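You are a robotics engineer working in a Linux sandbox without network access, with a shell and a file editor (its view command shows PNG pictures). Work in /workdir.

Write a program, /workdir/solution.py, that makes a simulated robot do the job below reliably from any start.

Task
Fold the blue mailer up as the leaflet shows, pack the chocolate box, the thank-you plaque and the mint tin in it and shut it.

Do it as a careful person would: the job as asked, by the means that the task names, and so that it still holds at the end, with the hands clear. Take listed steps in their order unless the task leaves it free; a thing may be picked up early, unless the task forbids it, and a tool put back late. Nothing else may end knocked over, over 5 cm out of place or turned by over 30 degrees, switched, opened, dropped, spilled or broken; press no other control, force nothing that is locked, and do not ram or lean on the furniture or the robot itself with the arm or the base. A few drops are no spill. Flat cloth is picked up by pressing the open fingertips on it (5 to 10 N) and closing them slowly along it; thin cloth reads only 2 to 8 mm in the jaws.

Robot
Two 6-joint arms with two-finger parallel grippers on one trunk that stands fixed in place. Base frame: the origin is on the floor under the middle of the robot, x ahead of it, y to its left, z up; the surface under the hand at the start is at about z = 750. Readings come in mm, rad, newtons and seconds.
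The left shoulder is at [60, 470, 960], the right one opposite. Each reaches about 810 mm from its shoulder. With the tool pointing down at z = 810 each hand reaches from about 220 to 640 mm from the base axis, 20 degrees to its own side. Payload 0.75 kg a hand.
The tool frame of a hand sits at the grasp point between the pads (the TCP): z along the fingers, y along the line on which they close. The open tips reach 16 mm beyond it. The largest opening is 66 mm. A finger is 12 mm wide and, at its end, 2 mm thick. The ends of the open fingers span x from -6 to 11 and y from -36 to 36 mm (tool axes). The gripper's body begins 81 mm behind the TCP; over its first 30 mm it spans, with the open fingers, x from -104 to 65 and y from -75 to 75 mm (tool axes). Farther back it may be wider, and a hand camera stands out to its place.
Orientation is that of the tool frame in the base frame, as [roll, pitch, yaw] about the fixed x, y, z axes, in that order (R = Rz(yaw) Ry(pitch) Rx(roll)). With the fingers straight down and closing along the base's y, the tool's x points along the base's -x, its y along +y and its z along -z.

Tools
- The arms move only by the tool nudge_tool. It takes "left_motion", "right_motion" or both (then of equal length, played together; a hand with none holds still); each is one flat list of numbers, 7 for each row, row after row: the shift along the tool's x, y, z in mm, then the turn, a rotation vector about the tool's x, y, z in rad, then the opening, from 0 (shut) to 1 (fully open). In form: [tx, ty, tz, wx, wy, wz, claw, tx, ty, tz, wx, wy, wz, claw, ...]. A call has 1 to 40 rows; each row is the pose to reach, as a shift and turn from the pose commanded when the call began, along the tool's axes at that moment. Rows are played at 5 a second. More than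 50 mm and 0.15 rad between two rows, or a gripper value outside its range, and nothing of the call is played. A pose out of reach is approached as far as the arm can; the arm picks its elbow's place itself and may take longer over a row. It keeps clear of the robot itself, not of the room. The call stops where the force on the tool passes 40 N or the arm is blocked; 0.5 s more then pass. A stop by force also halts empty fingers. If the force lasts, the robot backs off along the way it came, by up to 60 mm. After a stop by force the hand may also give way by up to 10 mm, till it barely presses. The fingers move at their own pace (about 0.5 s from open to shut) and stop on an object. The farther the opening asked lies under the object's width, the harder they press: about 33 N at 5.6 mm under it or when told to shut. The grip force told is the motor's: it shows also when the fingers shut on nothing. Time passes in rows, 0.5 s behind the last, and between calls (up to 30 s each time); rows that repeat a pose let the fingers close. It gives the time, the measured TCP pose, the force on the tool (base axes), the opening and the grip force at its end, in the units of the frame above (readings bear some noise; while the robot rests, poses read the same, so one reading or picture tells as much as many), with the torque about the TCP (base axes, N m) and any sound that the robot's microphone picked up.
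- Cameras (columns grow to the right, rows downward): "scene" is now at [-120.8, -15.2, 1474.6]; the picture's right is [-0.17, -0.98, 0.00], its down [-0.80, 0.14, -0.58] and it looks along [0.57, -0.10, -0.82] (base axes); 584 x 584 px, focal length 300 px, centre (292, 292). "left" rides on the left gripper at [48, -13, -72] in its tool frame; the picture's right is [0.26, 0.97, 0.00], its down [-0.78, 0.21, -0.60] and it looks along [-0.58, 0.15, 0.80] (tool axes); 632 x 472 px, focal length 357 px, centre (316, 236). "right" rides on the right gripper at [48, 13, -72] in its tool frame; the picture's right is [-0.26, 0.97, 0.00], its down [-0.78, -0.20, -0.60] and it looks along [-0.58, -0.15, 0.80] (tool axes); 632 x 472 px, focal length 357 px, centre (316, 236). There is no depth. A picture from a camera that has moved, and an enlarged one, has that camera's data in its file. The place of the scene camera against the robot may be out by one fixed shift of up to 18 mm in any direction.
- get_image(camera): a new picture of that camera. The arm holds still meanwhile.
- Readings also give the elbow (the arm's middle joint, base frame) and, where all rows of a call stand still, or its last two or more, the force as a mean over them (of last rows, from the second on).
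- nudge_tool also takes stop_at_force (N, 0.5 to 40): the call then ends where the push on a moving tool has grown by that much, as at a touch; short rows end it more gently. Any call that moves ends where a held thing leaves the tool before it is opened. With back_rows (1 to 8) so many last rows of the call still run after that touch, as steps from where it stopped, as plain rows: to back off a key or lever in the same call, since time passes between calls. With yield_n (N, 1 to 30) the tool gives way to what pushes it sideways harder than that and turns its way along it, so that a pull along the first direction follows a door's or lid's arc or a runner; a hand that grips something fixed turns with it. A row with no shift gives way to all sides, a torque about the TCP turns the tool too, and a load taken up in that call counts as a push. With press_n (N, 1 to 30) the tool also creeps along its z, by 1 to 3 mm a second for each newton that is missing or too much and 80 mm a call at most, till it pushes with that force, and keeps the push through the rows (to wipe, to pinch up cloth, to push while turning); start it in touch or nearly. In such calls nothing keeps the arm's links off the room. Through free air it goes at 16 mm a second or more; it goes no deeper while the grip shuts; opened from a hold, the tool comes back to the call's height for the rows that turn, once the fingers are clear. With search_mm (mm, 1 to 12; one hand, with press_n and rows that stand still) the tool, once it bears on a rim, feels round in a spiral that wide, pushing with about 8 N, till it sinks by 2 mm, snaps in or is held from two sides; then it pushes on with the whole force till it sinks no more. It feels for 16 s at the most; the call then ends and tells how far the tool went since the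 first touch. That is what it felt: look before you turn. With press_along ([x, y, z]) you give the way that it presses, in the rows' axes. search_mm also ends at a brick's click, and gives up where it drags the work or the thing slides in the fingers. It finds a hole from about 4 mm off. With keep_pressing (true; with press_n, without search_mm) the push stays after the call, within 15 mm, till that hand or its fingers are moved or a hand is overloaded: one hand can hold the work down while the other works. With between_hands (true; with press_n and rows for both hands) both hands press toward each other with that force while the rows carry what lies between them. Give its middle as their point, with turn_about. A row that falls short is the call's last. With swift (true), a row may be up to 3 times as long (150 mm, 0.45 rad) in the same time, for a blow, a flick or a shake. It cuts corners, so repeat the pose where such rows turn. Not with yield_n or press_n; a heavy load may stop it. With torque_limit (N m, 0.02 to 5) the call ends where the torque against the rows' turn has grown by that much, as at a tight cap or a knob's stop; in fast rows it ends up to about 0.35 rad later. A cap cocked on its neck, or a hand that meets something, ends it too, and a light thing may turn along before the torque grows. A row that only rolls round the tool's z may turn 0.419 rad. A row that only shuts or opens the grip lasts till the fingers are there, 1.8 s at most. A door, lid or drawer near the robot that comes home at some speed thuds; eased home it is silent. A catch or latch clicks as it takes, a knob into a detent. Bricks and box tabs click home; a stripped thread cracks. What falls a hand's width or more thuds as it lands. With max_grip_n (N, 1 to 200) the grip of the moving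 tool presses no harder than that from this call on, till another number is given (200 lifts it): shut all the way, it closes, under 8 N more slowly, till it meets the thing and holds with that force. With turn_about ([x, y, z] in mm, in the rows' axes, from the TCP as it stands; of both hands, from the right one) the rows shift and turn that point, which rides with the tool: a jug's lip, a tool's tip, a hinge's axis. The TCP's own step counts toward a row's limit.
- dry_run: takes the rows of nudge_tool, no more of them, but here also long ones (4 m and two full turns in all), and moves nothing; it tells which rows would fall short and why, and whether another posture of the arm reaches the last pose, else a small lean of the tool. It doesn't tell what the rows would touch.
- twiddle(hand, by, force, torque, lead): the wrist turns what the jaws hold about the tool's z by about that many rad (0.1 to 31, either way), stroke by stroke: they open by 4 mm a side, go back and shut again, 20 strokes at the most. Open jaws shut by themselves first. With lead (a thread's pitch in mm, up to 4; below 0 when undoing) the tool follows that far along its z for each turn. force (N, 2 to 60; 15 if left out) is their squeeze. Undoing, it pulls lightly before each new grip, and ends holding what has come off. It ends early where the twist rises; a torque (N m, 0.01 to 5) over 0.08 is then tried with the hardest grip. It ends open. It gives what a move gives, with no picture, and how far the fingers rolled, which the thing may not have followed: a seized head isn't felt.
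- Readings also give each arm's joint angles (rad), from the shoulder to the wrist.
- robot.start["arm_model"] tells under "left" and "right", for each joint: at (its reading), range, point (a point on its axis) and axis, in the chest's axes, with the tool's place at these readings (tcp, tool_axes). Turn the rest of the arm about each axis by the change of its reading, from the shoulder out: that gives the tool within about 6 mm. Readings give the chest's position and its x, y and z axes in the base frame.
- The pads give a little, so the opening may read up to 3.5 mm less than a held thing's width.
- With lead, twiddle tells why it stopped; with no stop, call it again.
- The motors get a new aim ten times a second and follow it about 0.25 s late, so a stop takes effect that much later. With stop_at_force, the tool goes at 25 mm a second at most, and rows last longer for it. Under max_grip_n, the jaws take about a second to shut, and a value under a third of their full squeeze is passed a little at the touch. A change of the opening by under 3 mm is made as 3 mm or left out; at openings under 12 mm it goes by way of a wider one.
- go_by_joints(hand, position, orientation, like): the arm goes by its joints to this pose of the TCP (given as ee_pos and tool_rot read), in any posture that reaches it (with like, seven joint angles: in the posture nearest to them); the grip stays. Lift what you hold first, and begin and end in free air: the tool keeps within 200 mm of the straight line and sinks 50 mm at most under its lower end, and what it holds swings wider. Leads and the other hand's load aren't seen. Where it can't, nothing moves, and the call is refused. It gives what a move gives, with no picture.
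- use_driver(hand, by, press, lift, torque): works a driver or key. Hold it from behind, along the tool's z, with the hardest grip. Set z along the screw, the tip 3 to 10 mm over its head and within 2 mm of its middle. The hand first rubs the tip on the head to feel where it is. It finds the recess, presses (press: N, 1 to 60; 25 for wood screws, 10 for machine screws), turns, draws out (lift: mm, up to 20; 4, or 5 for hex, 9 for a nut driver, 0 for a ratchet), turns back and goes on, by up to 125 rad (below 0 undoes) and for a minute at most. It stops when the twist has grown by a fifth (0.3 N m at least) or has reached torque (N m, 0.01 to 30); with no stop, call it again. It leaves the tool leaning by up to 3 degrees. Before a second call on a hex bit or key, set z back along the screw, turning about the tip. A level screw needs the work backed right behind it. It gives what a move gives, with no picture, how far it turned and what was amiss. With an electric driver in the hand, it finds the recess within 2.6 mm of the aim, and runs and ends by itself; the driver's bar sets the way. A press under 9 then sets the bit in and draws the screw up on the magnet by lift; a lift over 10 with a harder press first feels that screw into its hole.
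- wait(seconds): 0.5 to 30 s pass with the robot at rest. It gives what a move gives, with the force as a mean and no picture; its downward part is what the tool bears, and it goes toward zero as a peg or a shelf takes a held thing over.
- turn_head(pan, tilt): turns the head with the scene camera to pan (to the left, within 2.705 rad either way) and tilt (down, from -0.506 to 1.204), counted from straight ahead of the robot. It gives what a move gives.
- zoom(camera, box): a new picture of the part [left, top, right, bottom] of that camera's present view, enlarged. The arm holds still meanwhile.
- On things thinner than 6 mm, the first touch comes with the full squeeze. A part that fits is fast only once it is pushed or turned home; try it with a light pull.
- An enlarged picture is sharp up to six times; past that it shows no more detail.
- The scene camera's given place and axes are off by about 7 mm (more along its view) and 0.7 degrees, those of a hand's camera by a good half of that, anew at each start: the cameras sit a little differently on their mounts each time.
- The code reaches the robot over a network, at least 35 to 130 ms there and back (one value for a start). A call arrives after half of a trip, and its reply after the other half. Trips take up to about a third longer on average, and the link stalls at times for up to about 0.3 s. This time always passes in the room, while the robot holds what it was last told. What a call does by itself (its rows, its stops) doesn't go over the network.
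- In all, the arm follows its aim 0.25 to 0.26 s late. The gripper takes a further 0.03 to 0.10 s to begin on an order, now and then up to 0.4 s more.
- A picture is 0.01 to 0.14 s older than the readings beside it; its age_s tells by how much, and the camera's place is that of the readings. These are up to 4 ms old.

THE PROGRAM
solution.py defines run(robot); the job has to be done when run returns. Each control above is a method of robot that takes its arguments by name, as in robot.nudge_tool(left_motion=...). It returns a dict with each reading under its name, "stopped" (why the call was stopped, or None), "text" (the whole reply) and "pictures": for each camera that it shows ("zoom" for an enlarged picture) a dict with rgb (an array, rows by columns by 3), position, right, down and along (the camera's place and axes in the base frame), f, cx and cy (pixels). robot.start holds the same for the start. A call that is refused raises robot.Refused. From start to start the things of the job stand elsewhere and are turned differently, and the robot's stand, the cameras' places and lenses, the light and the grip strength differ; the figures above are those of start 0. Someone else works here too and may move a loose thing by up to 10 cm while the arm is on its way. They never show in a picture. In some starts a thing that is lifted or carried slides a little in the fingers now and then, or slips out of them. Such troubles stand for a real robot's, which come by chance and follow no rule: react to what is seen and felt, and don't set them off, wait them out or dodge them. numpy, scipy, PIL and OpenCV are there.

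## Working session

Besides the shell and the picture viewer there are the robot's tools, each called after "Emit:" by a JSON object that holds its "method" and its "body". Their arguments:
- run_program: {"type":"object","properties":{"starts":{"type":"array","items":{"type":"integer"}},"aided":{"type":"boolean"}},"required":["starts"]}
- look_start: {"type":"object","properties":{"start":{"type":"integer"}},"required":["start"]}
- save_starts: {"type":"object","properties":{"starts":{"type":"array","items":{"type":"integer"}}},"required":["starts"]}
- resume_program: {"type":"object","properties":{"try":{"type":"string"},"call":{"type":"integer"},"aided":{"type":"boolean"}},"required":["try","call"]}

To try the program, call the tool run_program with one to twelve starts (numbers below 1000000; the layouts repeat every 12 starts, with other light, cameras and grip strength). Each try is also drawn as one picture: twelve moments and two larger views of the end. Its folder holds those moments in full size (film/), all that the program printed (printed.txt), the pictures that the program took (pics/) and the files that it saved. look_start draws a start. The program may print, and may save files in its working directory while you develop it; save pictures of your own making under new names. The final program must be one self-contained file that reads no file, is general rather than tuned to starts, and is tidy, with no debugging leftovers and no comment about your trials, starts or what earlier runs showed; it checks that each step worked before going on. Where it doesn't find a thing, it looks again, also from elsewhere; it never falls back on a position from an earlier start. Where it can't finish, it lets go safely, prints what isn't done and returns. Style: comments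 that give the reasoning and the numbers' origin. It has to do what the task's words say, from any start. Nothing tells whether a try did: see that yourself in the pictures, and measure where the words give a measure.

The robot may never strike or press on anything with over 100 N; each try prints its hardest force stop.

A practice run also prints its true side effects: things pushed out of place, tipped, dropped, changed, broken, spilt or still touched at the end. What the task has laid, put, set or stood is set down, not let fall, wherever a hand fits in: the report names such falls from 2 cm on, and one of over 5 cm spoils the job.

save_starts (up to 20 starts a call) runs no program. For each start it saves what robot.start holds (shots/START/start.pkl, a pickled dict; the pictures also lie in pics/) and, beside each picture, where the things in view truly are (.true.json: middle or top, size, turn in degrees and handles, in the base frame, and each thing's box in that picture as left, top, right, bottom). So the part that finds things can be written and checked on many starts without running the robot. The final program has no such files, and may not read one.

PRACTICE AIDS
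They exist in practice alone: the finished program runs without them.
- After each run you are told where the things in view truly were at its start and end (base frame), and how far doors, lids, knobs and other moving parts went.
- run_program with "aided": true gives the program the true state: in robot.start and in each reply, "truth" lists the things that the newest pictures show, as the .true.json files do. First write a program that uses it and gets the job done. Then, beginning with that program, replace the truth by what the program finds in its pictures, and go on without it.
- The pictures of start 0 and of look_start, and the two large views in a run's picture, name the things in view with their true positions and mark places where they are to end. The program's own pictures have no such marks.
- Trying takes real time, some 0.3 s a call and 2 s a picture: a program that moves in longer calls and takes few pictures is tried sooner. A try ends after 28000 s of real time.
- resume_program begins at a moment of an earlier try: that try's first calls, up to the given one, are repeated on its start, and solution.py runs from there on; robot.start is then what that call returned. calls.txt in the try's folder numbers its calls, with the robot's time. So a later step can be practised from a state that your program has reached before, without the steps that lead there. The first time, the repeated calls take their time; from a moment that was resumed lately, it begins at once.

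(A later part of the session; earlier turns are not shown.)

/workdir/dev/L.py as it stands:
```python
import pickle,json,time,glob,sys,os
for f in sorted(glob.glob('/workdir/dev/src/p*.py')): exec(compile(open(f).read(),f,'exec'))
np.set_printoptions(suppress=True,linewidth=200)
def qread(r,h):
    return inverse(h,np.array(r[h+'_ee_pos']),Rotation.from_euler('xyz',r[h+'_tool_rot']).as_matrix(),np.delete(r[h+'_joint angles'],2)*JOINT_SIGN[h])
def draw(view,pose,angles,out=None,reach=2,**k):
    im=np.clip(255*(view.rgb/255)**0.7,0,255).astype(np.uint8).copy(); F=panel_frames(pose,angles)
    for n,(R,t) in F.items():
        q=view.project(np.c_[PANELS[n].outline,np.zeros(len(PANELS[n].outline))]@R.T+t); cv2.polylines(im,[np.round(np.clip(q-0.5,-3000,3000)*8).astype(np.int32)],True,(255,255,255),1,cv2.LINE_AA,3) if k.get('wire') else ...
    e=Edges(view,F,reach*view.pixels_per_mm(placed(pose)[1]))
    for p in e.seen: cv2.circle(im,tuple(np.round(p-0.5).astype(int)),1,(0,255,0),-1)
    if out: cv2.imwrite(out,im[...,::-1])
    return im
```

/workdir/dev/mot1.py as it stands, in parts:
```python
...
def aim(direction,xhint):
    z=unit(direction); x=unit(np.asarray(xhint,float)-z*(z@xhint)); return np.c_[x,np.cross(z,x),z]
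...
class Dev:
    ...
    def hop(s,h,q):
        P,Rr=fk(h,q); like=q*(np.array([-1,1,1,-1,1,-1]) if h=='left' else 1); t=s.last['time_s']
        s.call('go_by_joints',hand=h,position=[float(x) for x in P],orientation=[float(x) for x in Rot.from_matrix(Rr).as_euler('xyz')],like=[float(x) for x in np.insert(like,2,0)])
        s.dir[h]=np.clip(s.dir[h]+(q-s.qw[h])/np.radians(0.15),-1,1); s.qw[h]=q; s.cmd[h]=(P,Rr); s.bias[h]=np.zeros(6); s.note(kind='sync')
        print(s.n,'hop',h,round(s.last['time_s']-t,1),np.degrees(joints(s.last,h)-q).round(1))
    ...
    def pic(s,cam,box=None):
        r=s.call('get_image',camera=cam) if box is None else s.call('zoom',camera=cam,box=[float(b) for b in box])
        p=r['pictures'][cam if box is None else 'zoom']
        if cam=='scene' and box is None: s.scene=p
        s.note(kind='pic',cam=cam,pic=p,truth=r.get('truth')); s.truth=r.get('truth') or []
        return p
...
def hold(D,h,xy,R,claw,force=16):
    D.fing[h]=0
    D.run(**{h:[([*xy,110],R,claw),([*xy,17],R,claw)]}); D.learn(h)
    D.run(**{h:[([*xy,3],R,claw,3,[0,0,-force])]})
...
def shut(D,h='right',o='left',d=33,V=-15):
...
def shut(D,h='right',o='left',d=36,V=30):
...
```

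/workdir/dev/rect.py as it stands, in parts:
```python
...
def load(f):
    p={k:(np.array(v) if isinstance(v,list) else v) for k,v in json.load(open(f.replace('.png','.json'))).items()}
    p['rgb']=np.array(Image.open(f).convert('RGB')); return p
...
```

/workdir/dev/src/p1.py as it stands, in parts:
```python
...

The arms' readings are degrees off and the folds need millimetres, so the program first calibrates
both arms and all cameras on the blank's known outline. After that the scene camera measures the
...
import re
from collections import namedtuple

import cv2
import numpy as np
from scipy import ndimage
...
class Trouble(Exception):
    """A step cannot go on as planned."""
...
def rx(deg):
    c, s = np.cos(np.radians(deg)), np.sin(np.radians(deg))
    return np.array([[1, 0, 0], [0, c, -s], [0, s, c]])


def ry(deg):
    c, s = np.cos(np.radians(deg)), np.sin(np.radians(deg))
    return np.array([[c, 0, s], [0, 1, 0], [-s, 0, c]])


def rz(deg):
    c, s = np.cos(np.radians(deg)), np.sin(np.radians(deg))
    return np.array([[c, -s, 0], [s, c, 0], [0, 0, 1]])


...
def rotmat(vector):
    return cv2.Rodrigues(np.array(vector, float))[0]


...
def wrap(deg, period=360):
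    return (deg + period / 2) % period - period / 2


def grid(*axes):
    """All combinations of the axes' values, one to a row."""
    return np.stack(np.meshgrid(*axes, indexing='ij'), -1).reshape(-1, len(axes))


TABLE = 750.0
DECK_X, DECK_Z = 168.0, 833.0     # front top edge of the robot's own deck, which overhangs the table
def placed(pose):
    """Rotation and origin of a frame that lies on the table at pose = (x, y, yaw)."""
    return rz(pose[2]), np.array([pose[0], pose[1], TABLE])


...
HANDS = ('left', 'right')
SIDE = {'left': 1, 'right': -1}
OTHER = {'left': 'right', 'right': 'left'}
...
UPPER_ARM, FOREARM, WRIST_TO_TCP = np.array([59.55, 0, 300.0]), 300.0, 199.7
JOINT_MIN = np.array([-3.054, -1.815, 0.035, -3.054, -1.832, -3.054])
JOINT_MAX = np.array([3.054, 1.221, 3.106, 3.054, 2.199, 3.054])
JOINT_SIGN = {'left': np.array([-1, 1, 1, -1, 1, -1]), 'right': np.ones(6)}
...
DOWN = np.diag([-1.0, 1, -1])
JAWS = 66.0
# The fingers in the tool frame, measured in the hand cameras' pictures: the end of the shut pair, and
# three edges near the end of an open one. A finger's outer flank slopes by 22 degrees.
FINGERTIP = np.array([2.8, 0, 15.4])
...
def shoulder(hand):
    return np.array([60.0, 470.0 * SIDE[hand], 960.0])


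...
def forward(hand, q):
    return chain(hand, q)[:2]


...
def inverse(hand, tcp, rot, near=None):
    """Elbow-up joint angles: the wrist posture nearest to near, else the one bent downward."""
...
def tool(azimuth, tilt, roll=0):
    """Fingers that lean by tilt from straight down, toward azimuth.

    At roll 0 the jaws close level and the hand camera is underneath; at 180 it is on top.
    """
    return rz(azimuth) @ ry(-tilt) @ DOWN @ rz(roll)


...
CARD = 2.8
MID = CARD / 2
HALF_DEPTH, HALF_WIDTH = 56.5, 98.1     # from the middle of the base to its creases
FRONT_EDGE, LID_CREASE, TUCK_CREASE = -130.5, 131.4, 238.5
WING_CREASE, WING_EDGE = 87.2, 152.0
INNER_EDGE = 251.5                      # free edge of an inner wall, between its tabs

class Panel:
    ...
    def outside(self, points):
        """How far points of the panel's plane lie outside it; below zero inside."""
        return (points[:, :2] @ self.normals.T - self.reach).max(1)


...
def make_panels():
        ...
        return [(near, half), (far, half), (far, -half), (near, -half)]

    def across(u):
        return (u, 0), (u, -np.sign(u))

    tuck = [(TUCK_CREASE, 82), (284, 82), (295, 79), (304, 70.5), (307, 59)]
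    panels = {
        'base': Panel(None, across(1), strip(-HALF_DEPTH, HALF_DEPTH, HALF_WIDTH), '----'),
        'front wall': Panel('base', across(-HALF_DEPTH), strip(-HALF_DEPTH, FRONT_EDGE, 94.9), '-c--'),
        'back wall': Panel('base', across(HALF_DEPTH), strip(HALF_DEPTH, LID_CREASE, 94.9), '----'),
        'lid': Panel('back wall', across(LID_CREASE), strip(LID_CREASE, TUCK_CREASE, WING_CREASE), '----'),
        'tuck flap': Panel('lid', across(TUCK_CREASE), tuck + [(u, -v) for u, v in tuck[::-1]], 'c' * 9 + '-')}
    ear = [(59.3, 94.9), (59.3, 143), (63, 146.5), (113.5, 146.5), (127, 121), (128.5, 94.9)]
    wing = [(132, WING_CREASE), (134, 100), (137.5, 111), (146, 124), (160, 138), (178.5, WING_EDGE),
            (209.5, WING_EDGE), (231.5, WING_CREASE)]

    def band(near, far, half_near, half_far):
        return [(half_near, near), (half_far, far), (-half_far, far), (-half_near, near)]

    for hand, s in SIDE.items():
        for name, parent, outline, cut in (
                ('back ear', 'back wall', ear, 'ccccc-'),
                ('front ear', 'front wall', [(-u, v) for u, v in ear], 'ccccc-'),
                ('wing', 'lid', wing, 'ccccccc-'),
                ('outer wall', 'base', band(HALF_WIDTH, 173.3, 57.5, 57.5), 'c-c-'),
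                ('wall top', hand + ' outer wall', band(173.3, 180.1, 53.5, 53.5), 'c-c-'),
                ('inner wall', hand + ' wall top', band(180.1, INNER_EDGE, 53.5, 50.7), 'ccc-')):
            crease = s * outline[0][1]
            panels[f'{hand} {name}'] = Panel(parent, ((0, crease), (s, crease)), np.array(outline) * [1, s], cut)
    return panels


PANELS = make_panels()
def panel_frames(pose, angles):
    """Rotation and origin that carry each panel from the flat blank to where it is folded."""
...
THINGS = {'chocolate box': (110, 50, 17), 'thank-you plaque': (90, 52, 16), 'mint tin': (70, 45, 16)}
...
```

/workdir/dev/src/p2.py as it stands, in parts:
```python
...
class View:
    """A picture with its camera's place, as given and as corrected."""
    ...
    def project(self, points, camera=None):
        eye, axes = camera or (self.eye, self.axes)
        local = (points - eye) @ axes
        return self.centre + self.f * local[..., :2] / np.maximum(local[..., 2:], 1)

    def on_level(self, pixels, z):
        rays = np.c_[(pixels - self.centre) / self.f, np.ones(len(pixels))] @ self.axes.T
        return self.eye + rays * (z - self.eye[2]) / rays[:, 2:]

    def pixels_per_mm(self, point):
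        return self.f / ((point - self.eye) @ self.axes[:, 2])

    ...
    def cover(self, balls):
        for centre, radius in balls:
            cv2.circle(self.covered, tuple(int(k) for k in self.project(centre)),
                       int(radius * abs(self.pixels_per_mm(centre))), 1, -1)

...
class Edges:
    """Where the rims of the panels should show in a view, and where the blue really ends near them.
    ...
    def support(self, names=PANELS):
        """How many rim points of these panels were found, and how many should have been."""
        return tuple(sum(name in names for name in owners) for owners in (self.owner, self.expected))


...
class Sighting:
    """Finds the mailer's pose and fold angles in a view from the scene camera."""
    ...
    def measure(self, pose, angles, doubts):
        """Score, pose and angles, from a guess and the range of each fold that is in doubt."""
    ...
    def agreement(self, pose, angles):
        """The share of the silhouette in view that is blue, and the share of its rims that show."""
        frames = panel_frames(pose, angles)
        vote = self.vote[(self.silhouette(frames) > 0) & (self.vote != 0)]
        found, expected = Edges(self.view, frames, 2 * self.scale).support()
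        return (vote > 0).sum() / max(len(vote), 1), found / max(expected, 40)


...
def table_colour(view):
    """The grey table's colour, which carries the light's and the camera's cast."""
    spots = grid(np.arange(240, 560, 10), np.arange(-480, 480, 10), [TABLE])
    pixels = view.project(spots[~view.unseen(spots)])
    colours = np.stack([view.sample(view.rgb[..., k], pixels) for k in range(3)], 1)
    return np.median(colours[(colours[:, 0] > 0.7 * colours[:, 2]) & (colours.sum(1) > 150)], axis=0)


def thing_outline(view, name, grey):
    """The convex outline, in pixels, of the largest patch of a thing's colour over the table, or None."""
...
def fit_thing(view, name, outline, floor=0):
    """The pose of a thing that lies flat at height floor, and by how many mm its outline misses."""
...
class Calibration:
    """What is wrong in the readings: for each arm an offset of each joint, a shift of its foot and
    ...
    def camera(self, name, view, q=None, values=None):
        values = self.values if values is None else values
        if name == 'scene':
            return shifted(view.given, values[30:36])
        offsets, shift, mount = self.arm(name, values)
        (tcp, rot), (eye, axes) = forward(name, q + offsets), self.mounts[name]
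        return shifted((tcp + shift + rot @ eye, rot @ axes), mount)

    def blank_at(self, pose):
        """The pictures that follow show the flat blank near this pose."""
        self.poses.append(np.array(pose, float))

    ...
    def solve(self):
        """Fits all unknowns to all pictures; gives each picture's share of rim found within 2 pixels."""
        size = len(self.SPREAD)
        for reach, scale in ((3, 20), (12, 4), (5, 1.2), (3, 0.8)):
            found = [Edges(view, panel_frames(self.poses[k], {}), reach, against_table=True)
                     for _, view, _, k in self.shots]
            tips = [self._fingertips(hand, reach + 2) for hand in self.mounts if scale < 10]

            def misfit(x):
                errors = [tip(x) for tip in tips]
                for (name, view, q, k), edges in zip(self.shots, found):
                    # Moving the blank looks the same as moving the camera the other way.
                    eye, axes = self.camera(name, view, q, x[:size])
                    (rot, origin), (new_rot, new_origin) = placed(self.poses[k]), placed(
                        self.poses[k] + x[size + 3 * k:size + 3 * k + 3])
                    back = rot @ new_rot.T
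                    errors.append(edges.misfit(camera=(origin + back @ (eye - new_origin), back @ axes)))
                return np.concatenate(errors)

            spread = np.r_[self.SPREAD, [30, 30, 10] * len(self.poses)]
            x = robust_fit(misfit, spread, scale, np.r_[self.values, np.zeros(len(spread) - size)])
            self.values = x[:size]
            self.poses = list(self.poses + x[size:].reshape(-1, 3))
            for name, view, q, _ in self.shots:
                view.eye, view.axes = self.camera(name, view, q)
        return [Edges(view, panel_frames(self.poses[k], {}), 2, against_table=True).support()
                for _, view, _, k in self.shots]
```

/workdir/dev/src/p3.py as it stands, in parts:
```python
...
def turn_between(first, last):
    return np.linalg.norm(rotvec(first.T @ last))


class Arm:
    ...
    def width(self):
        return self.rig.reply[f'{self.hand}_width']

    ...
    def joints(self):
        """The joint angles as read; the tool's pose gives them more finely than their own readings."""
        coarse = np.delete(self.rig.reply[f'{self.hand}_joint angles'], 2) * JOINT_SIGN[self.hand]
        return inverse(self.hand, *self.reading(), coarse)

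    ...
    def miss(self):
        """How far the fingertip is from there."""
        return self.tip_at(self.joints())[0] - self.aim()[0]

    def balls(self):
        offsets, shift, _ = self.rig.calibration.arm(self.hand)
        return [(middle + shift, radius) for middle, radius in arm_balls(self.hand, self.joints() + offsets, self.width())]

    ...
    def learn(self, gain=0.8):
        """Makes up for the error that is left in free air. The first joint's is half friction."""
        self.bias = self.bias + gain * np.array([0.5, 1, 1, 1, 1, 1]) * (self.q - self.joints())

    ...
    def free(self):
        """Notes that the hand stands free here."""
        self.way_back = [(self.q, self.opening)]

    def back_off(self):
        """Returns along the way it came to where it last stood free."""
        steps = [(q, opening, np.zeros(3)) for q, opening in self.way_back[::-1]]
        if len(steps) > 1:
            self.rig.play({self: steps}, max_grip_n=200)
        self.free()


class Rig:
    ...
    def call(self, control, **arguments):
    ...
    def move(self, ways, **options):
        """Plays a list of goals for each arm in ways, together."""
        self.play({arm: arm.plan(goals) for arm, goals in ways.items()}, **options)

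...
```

```bash
cd /workdir; cat > dev/src/p4.py <<'E'


# ---------------------------------------------------------------------------------- looking

HEAD_TILT = 0.93     # rad; takes in the whole table


def apart(first, second):
    """The distance and the turn between two poses on the table."""
    return np.hypot(first[0] - second[0], first[1] - second[1]), abs(wrap(first[2] - second[2]))


class Lookout:
    """Takes the pictures and keeps what they tell of the mailer."""

    def __init__(self, rig):
        self.rig, self.pan, self.whole = rig, None, None
        self.pose, self.angles = np.array([330.0, 0, 0]), dict.fromkeys(PANELS, 0.0)

    def face(self, pan):
        if pan != self.pan:
            self.rig.call('turn_head', pan=pan, tilt=HEAD_TILT)
            self.pan, self.whole = pan, self.picture('scene')

    def picture(self, camera, box=None):
        if box is None:
            view = View(self.rig.call('get_image', camera=camera)['pictures'][camera])
        else:
            view = View(self.rig.call('zoom', camera=camera, box=box)['pictures']['zoom'])
        if camera == 'scene':
            view.eye, view.axes = self.rig.calibration.camera(camera, view)
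            for arm in self.rig.arms:
                view.cover(arm.balls())
        return view

    def close_up(self, points, margin):
        """An enlarged scene picture of the points and margin mm round them."""
        pixels, full = self.whole.project(points), len(self.whole.blue)
        size = min(np.ptp(pixels, axis=0).max() + 2 * margin * self.whole.pixels_per_mm(points.mean(0)), full)
        corner = np.clip((pixels.min(0) + pixels.max(0) - size) / 2, 0, full - size)
        return self.picture('scene', np.r_[corner, corner + size].tolist())

    def survey(self, *outcomes):
        """Measures the mailer and makes its frame the rig's; gives the picture.

        Each outcome names folds that may have changed and the angles that they would have then.
        """
        guesses = [{**self.angles, **outcome} for outcome in (*outcomes, {})]
        doubts = {name: (min(guess[name] for guess in guesses) - 15, max(guess[name] for guess in guesses) + 20)
                  for name in PANELS if 'top' not in name and (
                      any(name in outcome for outcome in outcomes) or name == 'lid' and self.angles['back wall'] > 45)}
        for pan, margin in ((0, 35), (0, 35), (0, 250), (0, 35), (0.3, 250), (0, 35), (-0.3, 250), (0, 35)):
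            self.face(pan)
            corners = np.concatenate([PANELS[name].outline @ rot.T[:2] + origin for guess in guesses
                                      for name, (rot, origin) in panel_frames(self.pose, guess).items()])
            sighting = Sighting(self.close_up(corners, margin), self.pose)
            _, pose, angles = max((sighting.measure(self.pose, guess, doubts) for guess in guesses), key=lambda m: m[0])
            if min(sighting.agreement(pose, angles)) > 0.65:
                framed, self.pose = margin < 100 and apart(pose, self.pose)[0] < 35, pose
                if framed:
                    self.angles, self.rig.frame = angles, placed(pose)
                    return sighting.view
        raise Trouble('the mailer cannot be made out')

    def find(self, name, near=None):
        """The pose of a thing that lies flat on the table."""
        for pan in (0, 0.3, -0.3):
            self.face(pan)
            grey = table_colour(self.whole)
            if near is None:
                view = self.close_up(grid([230, 650], [-560, 560], [TABLE]), 0)
                outline = thing_outline(view, name, grey)
                if outline is None:
                    continue
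                near = view.on_level(outline.mean(0, keepdims=True), TABLE + 15)[0]
            view = self.close_up(placed(near)[1][None], 170)
            outline, near = thing_outline(view, name, grey), None
            if outline is not None:
                pose, misfit = fit_thing(view, name, outline)
                if misfit < 4:
                    return pose
        raise Trouble(f'the {name} is not to be seen lying flat on the table')


# ---------------------------------------------------------------------------------- the job

HOME = (385, -20, 0)     # here both arms reach every fold, and the front wall is clear of the deck
WORLD = (0, 0, 0)
TRIES = 4
FULL_GRIP = 200

# Hand camera poses for the calibration: the TCP's x, y to the hand's own side and height over the
# table; the tool's azimuth, tilt and roll. They turn every joint widely and all look at the blank.
VIEWPOINTS = ((460, 220, 110, 120, 60, -120), (490, 200, 120, 80, 60, -90), (320, 170, 190, 30, 50, -120),
              (310, 30, 180, 30, 50, 150), (440, 130, 100, 100, 20, -60), (490, 80, 140, 100, 0, -90),
              (340, 0, 170, 40, 0, 30), (390, 230, 150, 140, 60, 90), (380, 200, 110, 120, 60, 120),
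              (350, 200, 100, 70, 40, 30))

Step = namedtuple('Step', 'name done do outcomes')


def arc(hinge, outward, angle, radius, push=0, lift=0, under=MID, **rest):
    """A goal on the underside of a panel that is turned up by angle from outward, radius from its crease.

    push is the force toward the crease, lift the one that turns the panel on.
    """
    cos, sin = np.cos(np.radians(angle)), np.sin(np.radians(angle))
    along, normal = cos * np.array(outward) + sin * UP, cos * UP - sin * np.array(outward)
    return Goal(np.r_[hinge, MID] + radius * along - under * normal, force=lift * normal - push * along, **rest)


def crease_force(angle, radius):
    """What it takes to fold a 190 mm crease: 0.26 N m a radian at first, under half of that once it yields."""
    return 260 * np.radians(min(angle, 0.45 * angle + 6)) / radius


class Job:
    def __init__(self, robot):
        self.rig = Rig(robot)
        self.left, self.right = self.rig.arms
        self.lookout = Lookout(self.rig)
        self.holder = None       # the arm that holds the mailer down
        self.calibrated, self.cleared, self.packed = False, [], []

    # -- the order of work

    def steps(self):
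        """The leaflet's steps. Creased card springs back by about 70 degrees, so each fold is bent far over."""
        left, right = self.left, self.right

        def past(name, angle):
            return lambda: self.lookout.angles[name] > angle

        def ears(arm):
            return [Step(f'fold in the {name}', past(name, 70), partial(self.fold_ear, arm, end), [{name: 97}])
                    for end, name in ((-1, f'{arm.hand} front ear'), (1, f'{arm.hand} back ear'))]

        def side(arm):
            outer, top, inner = (f'{arm.hand} {part}' for part in ('outer wall', 'wall top', 'inner wall'))
            lifted, sprung, locked = ({outer: a, top: b, inner: c} for a, b, c in ((0, 5, 20), (45, 48, 20), (90, 92, 88)))
            return [Step(f'raise the {arm.hand} side', past(outer, 22), partial(self.raise_side, arm), [sprung, lifted]),
                    Step(f'lock the {arm.hand} side', past(outer, 80), partial(self.lock_side, arm), [locked, sprung])]

        def wing(arm):
            name = f'{arm.hand} wing'
            return Step(f'fold in the {name}', past(name, 82), partial(self.fold_wing, arm), [{name: 97}])

        # Bent far over, a wall presses its ears back against the flat side walls.
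        return [
            Step('calibrate', lambda: self.calibrated, self.calibrate, None),
            *[Step(f'move the {name} out of the way', lambda name=name: name in self.cleared,
                   partial(self.clear, name), None) for name in THINGS],
            Step('lift the right wing', lambda: past('right wing', 9)() or past('back wall', 20)(),
                 self.lift_wing, [{'right wing': 18}]),
            Step('stand up the back wall', past('back wall', 75), self.fold_back_wall,
                 [{'back wall': 89, 'lid': -33, 'left back ear': -43, 'right back ear': -43}]),
            Step('stand up the front wall', past('front wall', 75), self.fold_front_wall,
                 [{'front wall': 90, 'left front ear': -29, 'right front ear': -29}]),
            *ears(left), *ears(right), *side(right), *side(left),
            Step('fold in the tuck flap', past('tuck flap', 45), self.fold_tuck, [{'tuck flap': 61}]),
            wing(left), wing(right),
            *[Step(f'pack the {name}', lambda name=name: name in self.packed, partial(self.pack, name), None)
              for name in THINGS],
            Step('lower the lid', lambda: self.lid_opening() < 114, self.lower_lid, [{'lid': -13}]),
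            Step('shut the lid', lambda: self.lid_opening() < 6, self.shut_lid,
                 [{'lid': 91, 'tuck flap': 88}, {'lid': 45, 'tuck flap': 65}])]

    def run(self):
        """Works through the steps; gives the names of those that are not done."""
        steps = self.steps()
        while steps and self.insist(steps[0]):
            steps.pop(0)
        for tidy in (self.let_go, *(partial(self.park, arm) for arm in self.rig.arms)):
            self.attempt('clear the hands', tidy)
        return [step.name for step in steps]

    def insist(self, step):
        for _ in range(TRIES):
            if step.done():
                break
            self.attempt(step.name, step.do)
            if step.outcomes:
                self.attempt(step.name, partial(self.lookout.survey, *step.outcomes))
        return step.done()

    def attempt(self, name, action):
        try:
            action()
        except Trouble as trouble:
            print(f'{name}: {trouble}')
            for arm in sorted(self.rig.arms, key=lambda arm: arm is self.holder):
                with suppress(Trouble):
                    arm.back_off()
            self.holder = None
        for arm in self.rig.arms:
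            if arm is not self.holder:
                arm.free()

    def lid_opening(self):
        return 180 - self.lookout.angles['back wall'] - self.lookout.angles['lid']

    # -- postures

    def park(self, arm):
        """Lifts a hand to where it hides nothing from the scene camera."""
        frame, self.rig.frame, arm.finger = self.rig.frame, placed(WORLD), 0
        try:
            tip = arm.aim()[0]
            if tip[2] < 100:
                arm.go(Goal([*tip[:2], 100]))
            arm.swing([300, 430 * arm.side, 235], DOWN, JAWS)
        finally:
            self.rig.frame = frame

    def aside(self, arm, rot, opening, flip=False):
        """Takes up a new posture beside the mailer, where the hand has room to turn."""
        spot, arm.finger = [-20, 200 * arm.side, 130], 0
        if arm.aim()[0][2] < 200:
            arm.go(Goal(spot))
        arm.swing(spot, rot, opening, flip)

    def hold_down(self, arm, v):
        """Pins the base to the table with two spread fingers, and measures the mailer as it then lies."""
        rot = tool(-90 * arm.side, 0, 180)
        if self.holder is arm and abs(arm.aim()[0][1] - v) < 15:
            return
        if self.holder is arm:
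            arm.go(Goal(arm.aim()[0] + 15 * UP, rows=3))
        else:
            self.let_go()
            self.bring_home()
            self.reach_in(arm, v)
        self.holder = arm
        arm.go(Goal([0, v, 17], rot, 56))
        arm.learn(0.5)
        arm.go(Goal([0, v, 3], rows=3, force=-18 * UP))     # much more would trip the 40 N stop
        self.lookout.survey()

    def reach_in(self, arm, v):
        """Brings a hand down between the walls, narrow and clear of the lid."""
        self.aside(arm, tool(-90 * arm.side, 0, 180), 20)
        arm.go(Goal([-25, 130 * arm.side, 110]))
        self.lookout.survey()
        arm.go(Goal([-25, v, 100]))
        arm.free()
        arm.go(Goal([-8, v, 60]))

    def let_go(self):
        """Takes the holding hand out of the mailer."""
        arm, self.holder = self.holder, None
        if arm:
            tip = arm.aim()[0]
            arm.go(Goal(tip + 4 * UP, rows=2), Goal(tip + 10 * UP), Goal(tip + 16 * UP, opening=20, rows=2),
                   Goal([tip[0] - 10, tip[1], 60]), Goal([tip[0] - 25, tip[1], 100]), Goal([-20, 200 * arm.side, 130]))
            arm.free()

    def press_down(self, arm, spot, rot, force, toward=(0, 0, 0)):
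        """Holds the card down with the shut fingers."""
        arm.go(Goal([*spot, 17], rot, 0))
        arm.learn(0.5)
        arm.go(Goal([*spot, 3], rows=3, force=toward - force * UP))

    # -- getting ready

    def calibrate(self):
        for arm in self.rig.arms:
            arm.hop(arm.q)
            self.park(arm)
        calibration, lookout = self.rig.calibration, self.lookout
        for arm in self.rig.arms:
            if arm.hand in calibration.mounts:
                continue
            scene, s, shots = lookout.survey(), arm.side, []
            pose, self.rig.frame = lookout.pose, placed(WORLD)
            for x, y, z, azimuth, tilt, roll in VIEWPOINTS:
                rot = tool(-s * azimuth, tilt, -s * roll)
                arm.swing([x, s * y, z] + rot @ FINGERTIP, rot, JAWS)
                shots.append((lookout.picture(arm.hand), arm.joints()))
            self.park(arm)
            lookout.survey()
            if max(apart(pose, lookout.pose)) > 2:
                raise Trouble('the blank was moved meanwhile')
            if not calibration.poses or max(apart(pose, calibration.poses[-1])) > 2:
                calibration.blank_at(pose)
                calibration.add('scene', scene)
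            for view, q in shots:
                calibration.add(arm.hand, view, q)
        if min(calibration.solve().values()) < 0.6:
            self.rig.calibration = Calibration()
            raise Trouble('the pictures do not agree with each other')
        lookout.pose, self.calibrated = calibration.poses[-1], True

    def bring_home(self):
        """Drags the mailer to where the arms reach it. The fingers grip the card better than the table does."""
        for _ in range(TRIES):
            self.lookout.survey()
            pose, flat = self.lookout.pose, self.lookout.angles['back wall'] < 20
            distance, turn = apart(pose, HOME)
            if distance < 16 and turn < 8:
                return
            goal = (*HOME[:2], pose[2] - np.clip(pose[2], -40, 40))

            def awkwardness(option):
                arm, u, v = option
                ends = [origin + rot @ [u, v, 0] for rot, origin in map(placed, (pose, goal))]
                return max(np.hypot(*(end - shoulder(arm.hand))[:2]) for end in ends) + 3 * max(0, 300 - ends[0][0])

            arm, u, v = min(((arm, u, v * arm.side) for arm in self.rig.arms
                             for u, v in (((0, 70), (95, 80)) if flat else ((0, 45),))), key=awkwardness)
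            rot = tool(-90 * arm.side, 0, 180)
            if flat:
                arm.finger = 0
                arm.swing([u, v, 90], rot, 56)
            else:
                self.reach_in(arm, v)
            arm.go(Goal([u, v, 17], rot, 56))
            arm.learn(0.5)
            arm.go(Goal([u, v, 3], rows=3, force=-6 * UP))
            self.rig.frame, self.holder = placed(goal), arm
            # The arm lags while it presses, and catches up as the press is eased.
            arm.go(Goal([u, v, 3], rot, rows=int(distance / 8 + turn / 4) + 2, force=-6 * UP), Goal([u, v, 3], rows=5))
            self.let_go()
        raise Trouble('the mailer does not follow the fingers')

    # -- folding

    def pry(self, arm, hinge, outward, length, rot, top, stiffness):
        """Lifts a panel that lies flat: a fingertip pushes on its cut edge and takes it up by friction."""
        beside = np.r_[hinge, 0] + (length + 8) * np.array(outward)
        arm.go(Goal(beside + 40 * UP, rot(0), JAWS), Goal(beside + 14 * UP, rows=2))
        arm.learn()
        arm.go(Goal(beside, rows=3, force=-2 * UP), arc(hinge, outward, 0, length, 6, -2, 0.4, rows=4))
        arm.go(*[arc(hinge, outward, angle, length, 5.5, 1 + stiffness * crease_force(angle, length), 0.4,
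                     rot=rot(angle), rows=1) for angle in (3, 6, 9, 12, 16, *range(20, top + 1, 5))])

    def lift_wing(self):
        """The right wing is the handle by which a finger gets under the lid."""
        left, right, hinge, outward = self.left, self.right, (188, -WING_CREASE), (0, -1, 0)
        length = WING_EDGE - WING_CREASE
        self.bring_home()
        left.finger, right.finger = 0, -1
        left.swing([175, 60, 60], tool(-45, 25), 0)
        right.swing([188, -160, 60], tool(90, 20, 90), JAWS)
        self.press_down(left, (175, 60), None, 10)
        self.pry(right, hinge, outward, length, lambda angle: None, 40, 0.1)
        self.rig.wait(3)
        right.go(arc(hinge, outward, 37, length + 16, rows=2), Goal([150, -220, 50]))
        left.go(Goal([175, 60, 50]), Goal([-10, 110, 60]))

    def fold_back_wall(self):
        """Lifts lid and back wall together on one finger, pinches the lid, and with it folds the wall far over."""
        left, right, crease, height = self.left, self.right, np.array([HALF_DEPTH, 0, MID]), LID_CREASE - HALF_DEPTH

        def fork(angle, radius, v, tilt, rows=2, above=0):
            rot = ry(-min(angle, 16 + 0.6 * angle)) @ tool(90, tilt, 90)
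            return Goal(crease + ry(-angle) @ [radius, v, above], rot, JAWS, rows,
                        ry(-angle) @ UP * crease_force(angle, radius))

        def on_lid(wall, lid, opening, force, rows=2, under=0):
            tip = crease + ry(-wall) @ [height, -74, 0] + ry(-lid) @ [22, 0, -under]
            return Goal(tip, rx(-25) @ ry(-lid) @ tool(90, 90, 90), opening, rows, force)

        left.finger, right.finger = 0, -1
        left.swing([-43, 35, 45], tool(-35, 38, 90), 0)
        right.go(Goal([150, -175, 35]), fork(0, 92, -150, 55, None, 20), fork(0, 92, -148, 55, 2, 9))
        right.learn(0.7)
        self.press_down(left, (-43, 35), None, 18)
        right.go(fork(0, 92, -146, 55, 2, 1.5), fork(0, 92, -95, 55, 6, 1.5),
                 *[fork(*place) for place in ((8, 92, -93, 58), (16, 92, -91, 65), (25, 92, -88, 72), (35, 92, -84, 80),
                                              (45, 93, -80, 82), (55, 93, -80, 82), (65, 93, -80, 82))],
                 *[on_lid(angle, angle, JAWS, ry(-angle) @ UP * 2.5, under=MID) for angle in (80, 92, 105)])
        right.go(on_lid(105, 105, 0, ry(-105) @ UP * 2.5, 5, MID), max_grip_n=FULL_GRIP)
        right.finger = 0
        right.go(*[on_lid(wall, lid, 0, (-ahead, 0, -down)) for wall, lid, ahead, down in
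                   ((120, 105, 2, 3), (135, 100, 1, 5), (146, 97, 0, 9), (156, 95, 0, 12))])
        self.rig.wait(8)     # the crease sets while it is held
        right.go(*[on_lid(wall, lid, 0, (-ahead, 0, -down)) for wall, lid, ahead, down in
                   ((146, 95, 0, 5), (135, 92, 0, 2), (120, 85, 0.5, 1), (105, 75, 0.5, 0), (88, 60, 0, 0))])
        tip, rot = right.aim()
        right.go(Goal(tip, opening=40, rows=3), Goal(tip - 110 * rot[:, 2]), Goal([100, -230, 130], opening=JAWS))
        left.go(Goal([-43, 35, 50]), Goal([-50, 120, 70]))

    def fold_front_wall(self):
        left, right, hinge, outward = self.left, self.right, (-HALF_DEPTH, 60), (-1, 0, 0)

        def rot(angle):     # leans away from the holding hand as the wall comes over
            return rx(np.interp(angle, [50, 100], [8, 28])) @ tool(0, 12, -90)

        def behind(angle, share=1.0, rows=1):
            return arc(hinge, outward, angle, 60, 0, share * crease_force(angle, 60), rot=rot(angle), rows=rows,
                       opening=np.interp(angle, [90, 130], [JAWS, 23]))

        left.finger, right.finger = 0, 1
        left.swing([-10, 110, 45], tool(-75, 38, -90), 0)
        right.swing([-120, -130, 90], rot(0), JAWS)
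        left.go(Goal([34, 84, 30]))
        self.press_down(left, (34, 84), None, 19, (-2, 0, 0))
        if self.lookout.angles['front wall'] < 15:
            self.pry(right, hinge, outward, -FRONT_EDGE - HALF_DEPTH, rot, 50, 1)
        right.go(arc(hinge, outward, 48, 90, rows=None), arc(hinge, outward, 10, 84, rows=3), behind(10, 0, 2),
                 *[behind(angle, rows=2 if angle < 50 else 1) for angle in (*range(20, 131, 10), 136, 143, 150)])
        self.rig.wait(7)
        right.go(*[behind(angle, max(0, angle - 88) / 70) for angle in range(140, 59, -10)],
                 Goal([-95, 60, 110], opening=JAWS), Goal([-95, -150, 110]), Goal([-20, -200, 130]))
        left.go(Goal([34, 84, 8], rows=3), Goal([34, 84, 33]), Goal([0, 110, 110]), Goal([-20, 200, 130]))

    def fold_ear(self, arm, end):
        """One finger wraps the ear round onto its wall while the other goes behind the wall; then they pinch."""
        s, rot = arm.side, tool(-90 * arm.side, 67)

        def at(inside, v, opening=0, rows=None, force=(0, 0), z=27):
            return Goal([end * (HALF_DEPTH - inside), s * v, z], rot, opening, rows, [-end * force[0], -s * force[1], 0])

        if turn_between(arm.aim()[1], rot) > 0.3:
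            self.aside(arm, rot, 0, flip=True)
        self.hold_down(self.other(arm), -s * 10)
        arm.finger = -end * s
        arm.go(Goal([arm.aim()[0][0], s * 180, 52], rot, 0), at(-55, 180, z=42), at(-55, 165))
        arm.learn()
        arm.go(at(-54, 122), *[at(inside, v, opening, 2, force) for inside, v, opening, force in (
            (-36, 123, 0, (0.5, 0)), (-18, 129, 0, (1, -0.3)), (0, 131, 0, (1, 0)), (16, 126, 20, (1, 0.5)),
            (24, 112, 46, (0.5, 1.5)), (26, 95, 56, (0, 2)), (24, 80, 56, (0, 2)), (18, 70, 40, (0, 2)), (12, 68, 26, (0, 1)))])
        arm.go(at(4, 68, 4.6, 3), max_grip_n=FULL_GRIP)
        self.rig.wait(0.5)
        arm.go(at(30, 70, 53, 3), at(46, 80, JAWS, 2), at(48, 180, JAWS))

    def other(self, arm):
        return self.right if arm is self.left else self.left

    @staticmethod
    def over_side(arm, v, z, tilt, opening=0, force=(0, 0), rows=None):
        """A goal across the middle of a side wall. With opening None the lower finger stays on the wall's outside."""
        s = arm.side
        if opening is None:
            opening = (100 - v) / np.cos(np.radians(tilt))
        # The turn and the lean keep the gripper's body off the lid and the other hand.
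        rot = (rz(s * np.interp(tilt, [20, 60], [0, 12])) @ ry(-np.interp(tilt, [0, 55], [12, 0]))
               @ tool(-90 * s, tilt, -90 * s))
        return Goal([0, s * v, z], rot, opening, rows, [0, -s * force[0], -force[1]])

    def raise_side(self, arm):
        """Pries up the inner wall, stands the whole side up from below, and bends it flat over the ears."""
        s, outward, at = arm.side, (0, arm.side, 0), partial(self.over_side, arm)

        def rot(tilt):
            return tool(-90 * s, tilt, -90 * s)

        self.aside(arm, rot(20), JAWS)
        self.hold_down(self.other(arm), -s * 52)
        arm.finger = s
        arm.swing([0, s * 260, 60], rot(20), JAWS)
        if self.lookout.angles[f'{arm.hand} inner wall'] < 15:
            self.pry(arm, (0, s * 176.7), outward, INNER_EDGE - 176.7, lambda angle: None, 50, 0.1)
            arm.go(arc((0, s * 176.7), outward, 46, 92, rows=2))
        arm.go(Goal([0, s * 330, 60], rot(30)))
        arm.finger = -s
        arm.go(Goal([0, s * 266, 30], rot(44), 0, 4), Goal([0, s * 264, 7], rows=2))
        arm.learn(0.5)
        arm.go(Goal([0, s * 240, 6], rows=3), *[
            arc((0, s * HALF_WIDTH), outward, angle, np.interp(angle, [2, 12, 24, 40, 60, 90], [141, 136, 126, 112, 101, 98]),
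                lift=0.8, rot=rot(np.interp(angle, [2, 12, 24, 90], [44, 58, 66, 62])), rows=2 if angle < 30 else 1)
            for angle in (6, 12, 18, 24, 32, 40, 50, 60, 70, 80, 88, 93)])
        arm.go(at(78, 101, 72, 0, (2, 0.5), 2), at(60, 97, 78, 0, (2, 1.5), 3), at(58, 88, 76, 0, (3, 12), 4),
               at(58, 81, 68, 0, (2, 15), 3), at(58, 78, 64, 0, (1, 15), 3))
        self.rig.wait(5)
        arm.go(at(62, 90, 66, 0, (0, 1), 3), at(110, 102, 62, rows=4), at(170, 102, 55, rows=3), at(215, 102, 52, rows=3))

    def lock_side(self, arm):
        """Rolls the inner wall down between the fingers and works its tabs into the slots."""
        s, at = arm.side, partial(self.over_side, arm)
        if self.holder is not self.other(arm):
            self.hold_down(self.other(arm), -s * 52)
        arm.finger = -s
        arm.go(at(215, 102, 52), at(165, 100, 52, 53), at(100, 98, 52, 53, (1, 0), 4), at(66, 96, 50, None, (2, 1), 3),
               at(52, 80, 30, None, (2, 2.5), 4), at(50, 62, 17, None, (1.5, 2.5), 3), at(56, 44, 8, None, (1.5, 2.5), 3),
               at(70, 29, 3, None, (1, 2), 3), at(69, 16, 0, 32, (0, 1), 3))
        # A hard pinch jams the tabs on the base; under a light one they slide along and drop in.
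        arm.finger, self.rig.heard = s, ''
        arm.go(at(100, 22, 0, 18, (0, -2), 4))
        for _ in range(TRIES):
            arm.go(at(100, 26, 0, 0, (0, -2), 5), at(100, 26, 0, 0, (0, -2), 3), max_grip_n=6)
            arm.go(at(100, 17, 0, 0, (0, 3), 5), at(100, 17, 0, 0, (0, 3), 5))
            if 'click' in self.rig.heard:
                break
        arm.finger = 0
        tip = arm.aim()[0]
        arm.go(Goal(tip, opening=33, rows=3), Goal(tip + 85 * UP), max_grip_n=FULL_GRIP)
        arm.finger = -s
        if 'click' in self.rig.heard:     # a push on the wall's top squares the roll
            arm.go(at(60, 105, 68), at(60, 92, 68), at(60, 81, 68, 0, (0, 14), 4), at(60, 81, 68, 0, (0, 14), 4),
                   at(60, 100, 68, rows=3))
        arm.go(at(170, 110, 60), at(215, 110, 52))

    def lid_frame(self):
        """The lid's axes and the middle of its crease, in the mailer's frame."""
        rot, origin = panel_frames(WORLD, self.lookout.angles)['lid']
        return rot, origin + rot @ [LID_CREASE, 0, 0] - TABLE * UP

    def fold_tuck(self):
        """Pinches the tuck flap from the side and turns it about its crease."""
        arm = self.left
        self.hold_down(self.right, -52)
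        lid, crease = self.lid_frame()

        def at(angle, v, opening, rows=None):
            tip = crease + lid @ ([TUCK_CREASE - LID_CREASE, v, 0] + ry(-angle) @ [34, 0, 0])
            return Goal(tip, lid @ ry(-angle) @ tool(-90, 90, -90), opening, rows)

        arm.finger, start = 0, max(0, self.lookout.angles['tuck flap'])
        arm.swing(*at(start, 200, JAWS)[:3], flip=True)
        arm.go(at(start, 110, JAWS))
        arm.learn(0.5)
        arm.go(at(start, 66, JAWS), at(start, 66, 0, 5), max_grip_n=FULL_GRIP)
        arm.go(*[at(angle, 66, 0, 3) for angle in np.linspace(start, 112, 8)[1:]])     # the crease's limit is 114
        self.rig.wait(3)
        arm.go(*[at(angle, 66, 0, 3) for angle in (95, 80, 64)], at(64, 66, 33, 3), at(64, 190, 33))

    def fold_wing(self, arm):
        """Like an ear, with the lid for the wall."""
        s = arm.side
        self.hold_down(self.other(arm), -s * 52)
        lid, crease = self.lid_frame()

        def at(inside, v, opening, rows=None, force=(0, 0)):
            return Goal(crease + lid @ [60, s * v, inside], lid @ tool(-90 * s, 90, -90 * s), opening, rows,
                        lid @ [0, -s * force[1], force[0]])

        if arm.q[4] > 0:
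            self.aside(arm, tool(-90 * s, 67), 0, flip=True)
        arm.finger = -s
        arm.swing(*at(-30, 195, 0)[:3], flip=True)
        arm.go(at(-30, 170, 0))
        arm.learn(0.5)
        arm.go(at(-26, 125, 0), at(0, 127, 0, 3, (2, 0)), *[at(inside, v, opening, 2, force) for inside, v, opening, force in (
            (18, 122, 20, (2, 1)), (30, 108, 46, (1, 2)), (34, 90, 56, (0, 2.5)), (30, 74, 53, (0, 2.5)),
            (22, 62, 40, (0, 2)), (14, 58, 26, (0, 1)))])
        arm.go(at(4, 58, 4.6, 3), max_grip_n=FULL_GRIP)
        self.rig.wait(3)
        arm.go(at(30, 58, 53, 3), at(50, 70, JAWS, 2), at(56, 90, JAWS, 2), at(56, 190, JAWS), at(56, 230, JAWS))

    # -- the things

    def pick_up(self, name, pose):
        """Grips a thing by its long sides and lifts it a little. Gives the arm and the fingertips' height on it."""
        arm = self.left if pose[1] > 0 else self.right
        arm.finger, rot = 0, tool(0, 0, 180)
        for attempt in range(TRIES):     # it may be moved while the hand is on its way
            pose = np.array([*pose[:2], wrap(pose[2] + 90 * arm.side, 180) - 90 * arm.side])
            self.rig.frame = placed(pose)
            arm.swing([0, 0, 130], rot, JAWS)
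            arm.go(Goal([0, 0, 80]))
            aimed, pose = pose, self.lookout.find(name, pose)
            pose[2] = aimed[2] + wrap(pose[2] - aimed[2], 180)
            if max(apart(pose, aimed)) < 10:
                break
        self.rig.frame = placed(pose)
        arm.go(Goal([0, 0, 28], rot))
        arm.learn()
        arm.go(Goal([0, 0, 8], rows=3))
        if arm.miss()[2] > 4:
            raise Trouble(f'a finger has landed on the {name}')
        arm.go(Goal([0, 0, 4], rows=1), Goal([0, 0, 4], opening=0, rows=6), max_grip_n=25)
        self.check_grip(arm, name)
        height = 4 + arm.miss()[2]
        arm.go(Goal([0, 0, 30], rows=3))
        return arm, height

    @staticmethod
    def check_grip(arm, name):
        if not -5 < arm.width() - THINGS[name][1] < 4:
            raise Trouble(f'the {name} is not in the fingers')

    def set_down(self, arm, name, spot):
        """Lowers the fingertips to the spot and opens them just enough."""
        arm.go(Goal(spot + 14 * UP))
        self.check_grip(arm, name)
        arm.learn()
        arm.go(Goal(spot, rows=3, force=-2 * UP))
        self.check_grip(arm, name)
        arm.way_back = []
        arm.go(Goal(spot + UP, opening=THINGS[name][1] + 7, rows=3), Goal([*spot[:2], 100]), max_grip_n=FULL_GRIP)

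    def clear(self, name):
        """Moves a thing to the table's side. Folding sweeps the hands low over 390 mm to either side of the mailer."""
        poses = {other: self.lookout.find(other) for other in THINGS}
        pose = poses.pop(name)
        if abs(pose[1] - HOME[1]) < 390 + THINGS[name][0] / 2:
            arm, height = self.pick_up(name, pose)
            y = 475 * arm.side
            x = min(range(300, 521, 10), key=lambda x: abs(x - pose[0]) + 20 * sum(
                max(0, 115 - np.hypot(x - other[0], y - other[1])) for other in poses.values()))
            self.rig.frame = placed((x, y, -90 * arm.side))
            arm.go(Goal([0, 0, 30], tool(0, 0, 180)))
            self.set_down(arm, name, height * UP)
            self.park(arm)
        self.cleared.append(name)

    def pack(self, name):
        """Stacks a thing in the middle of the box, where neither the tuck flap nor the wings come."""
        if self.holder or not self.packed:
            self.let_go()
            for arm in self.rig.arms:
                self.aside(arm, DOWN, JAWS)
                self.park(arm)
        self.bring_home()
        arm, height = self.pick_up(name, self.lookout.find(name))
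        s, floor = arm.side, CARD + sum(THINGS[other][2] for other in self.packed)
        # It travels low as far as it can, so that a slip is no fall.
        self.rig.frame = placed(self.lookout.pose)
        arm.go(Goal([-25, s * 200, 30], tool(-90 * s, 0, 180)))
        self.check_grip(arm, name)
        self.lookout.survey()
        arm.go(Goal([-25, s * 185, 30], tool(-90 * s, 0, 180)), Goal([-25, s * 180, 103]), Goal([-25, s * 20, 103]), Goal([2, 0, 96]))
        self.check_grip(arm, name)
        self.set_down(arm, name, np.array([2, 0, floor + height]))
        self.packed.append(name)
        arm.go(Goal([-25, s * 20, 105], opening=33), Goal([-25, s * 200, 110]))
        self.park(arm)

    # -- shutting

    @staticmethod
    def on_tuck(lid, tuck, v, opening, force=0, off=0, tilt=50, rows=3):
        """The right hand's front finger on the middle of the tuck flap's outside, with the lid open by lid degrees."""
        crease = np.array([HALF_DEPTH + 1, v, 76.3]) + ry(lid) @ [LID_CREASE - TUCK_CREASE, 0, 0]
        normal = ry(lid - tuck) @ UP
        # The tilted finger touches with its lower corner, 3.8 mm under the middle of its tip.
        return Goal(crease + ry(lid - tuck) @ [-36, 0, MID + off] + 3.8 * UP, tool(90, tilt), opening, rows, -force * normal)

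    def behind_tuck(self, v, tilt):
        arm, angles = self.right, self.lookout.angles
        self.aside(arm, tool(90, tilt), 0)
        arm.finger = 1
        behind = self.on_tuck(self.lid_opening(), angles['tuck flap'], v, 0, off=35, tilt=tilt, rows=None)
        arm.swing(behind.tip * [1, 0, 1] - [0, 170, 0], behind.rot, 0)
        arm.go(behind)
        arm.learn(0.5)

    def lower_lid(self):
        """Bends the lid forward so that it rests within the arm's reach for the next step."""
        self.bring_home()
        self.behind_tuck(-50, 60)
        lids = np.linspace(self.lid_opening() - 2, 62, 6)
        self.right.go(*[self.on_tuck(lid, np.interp(lid, [62, 128], [76, 62]), -50, 0, 1.5, tilt=60) for lid in lids])
        self.rig.wait(2)
        self.right.go(*[self.on_tuck(lid, 64, -50, 0, off=off, tilt=60) for lid, off in ((78, 3), (92, 10), (105, 30))])
        self.right.go(Goal(self.right.aim()[0] * [1, 0, 1] - [0, 190, 0]))

    def shut_lid(self):
        """The front finger curls the tuck flap in behind the front wall and the rear one presses the lid down.

        That would push the box away, so the left hand stands behind it.
        """
        left, right, v = self.left, self.right, 50

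        def backstop(u, v, force=0, rows=None, z=30):
            return Goal([u, v, z], tool(-114, 67), 0, rows, (-force, 0, 0))

        def on_lid(u, v, z, force, opening=JAWS, rows=3):
            return Goal([u, v, z + 3.8], None, opening, rows, -force * UP)

        self.bring_home()
        self.aside(left, tool(-90, 67), 0, flip=True)
        left.swing(*backstop(80, 170, z=60)[:3], flip=True)
        self.behind_tuck(v, 50)
        right.go(*[self.on_tuck(lid, tuck, v, opening, 2) for lid, tuck, opening in
                   ((100, 68, 20), (88, 70, 40), (78, 72, 60)) if lid < self.lid_opening() + 5 or lid == 78])
        left.go(backstop(80, 130), backstop(72, 30))
        left.learn()
        left.go(backstop(60, 30, 0, 3))
        way = ((65, 76, 60, 2, 1), (58, 84, 60, 2.5, 1.5), (52, 98, 60, 3, 2.5), (47, 112, 56, 3.5, 3),
               (40, 114, 58, 3.5, 3), (32, 113, 63, 3.5, 2))
        self.rig.move({right: [self.on_tuck(lid, tuck, v, opening, force, rows=4) for lid, tuck, opening, force, _ in way],
                       left: [backstop(60, 30, force, 4) for *_, force in way]})
        right.finger = -1
        self.rig.move({right: [on_lid(18, v, 96, 3), on_lid(8, v, 89, 3), on_lid(4, v, 83, 4), on_lid(2, v, 77.7, 5)],
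                       left: [backstop(60, 30, 0, 3)]})
        self.rig.move({right: [on_lid(2, v, 110, 0)], left: [backstop(75, 35), backstop(85, 170), backstop(85, 190, z=110)]})
        right.free()
        left.free()
        right.go(on_lid(-30, 0, 110, 0, 0), on_lid(-30, 0, 90, 0, 0), on_lid(-30, 0, 77.7, 7, 0, 4))
        self.rig.wait(10)
        right.go(on_lid(-30, 0, 90, 0, 0), on_lid(-30, 0, 130, 0, 0), Goal([0, -200, 140]))
        self.rig.wait(5)     # a lid that will not stay shut has risen by now


def run(robot):
    undone = Job(robot).run()
    print(f'Not done: {", ".join(undone)}.' if undone else 'The mailer is folded, packed and shut.')
E
python3 - <<'E'
import re
s=open('/workdir/dev/src/p1.py').read()
s=s.replace("from collections import namedtuple\n","from collections import namedtuple\nfrom contextlib import suppress\nfrom functools import partial\n")
open('/workdir/dev/src/p1.py','w').write(s)
s=open('/workdir/dev/src/p2.py').read()
s=s.replace('''        return [Edges(view, panel_frames(self.poses[k], {}), 2, against_table=True).support()
                for _, view, _, k in self.shots]''','''        counts = defaultdict(int)
        for name, view, _, k in self.shots:
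            counts[name] += np.array(Edges(view, panel_frames(self.poses[k], {}), 2, against_table=True).support())
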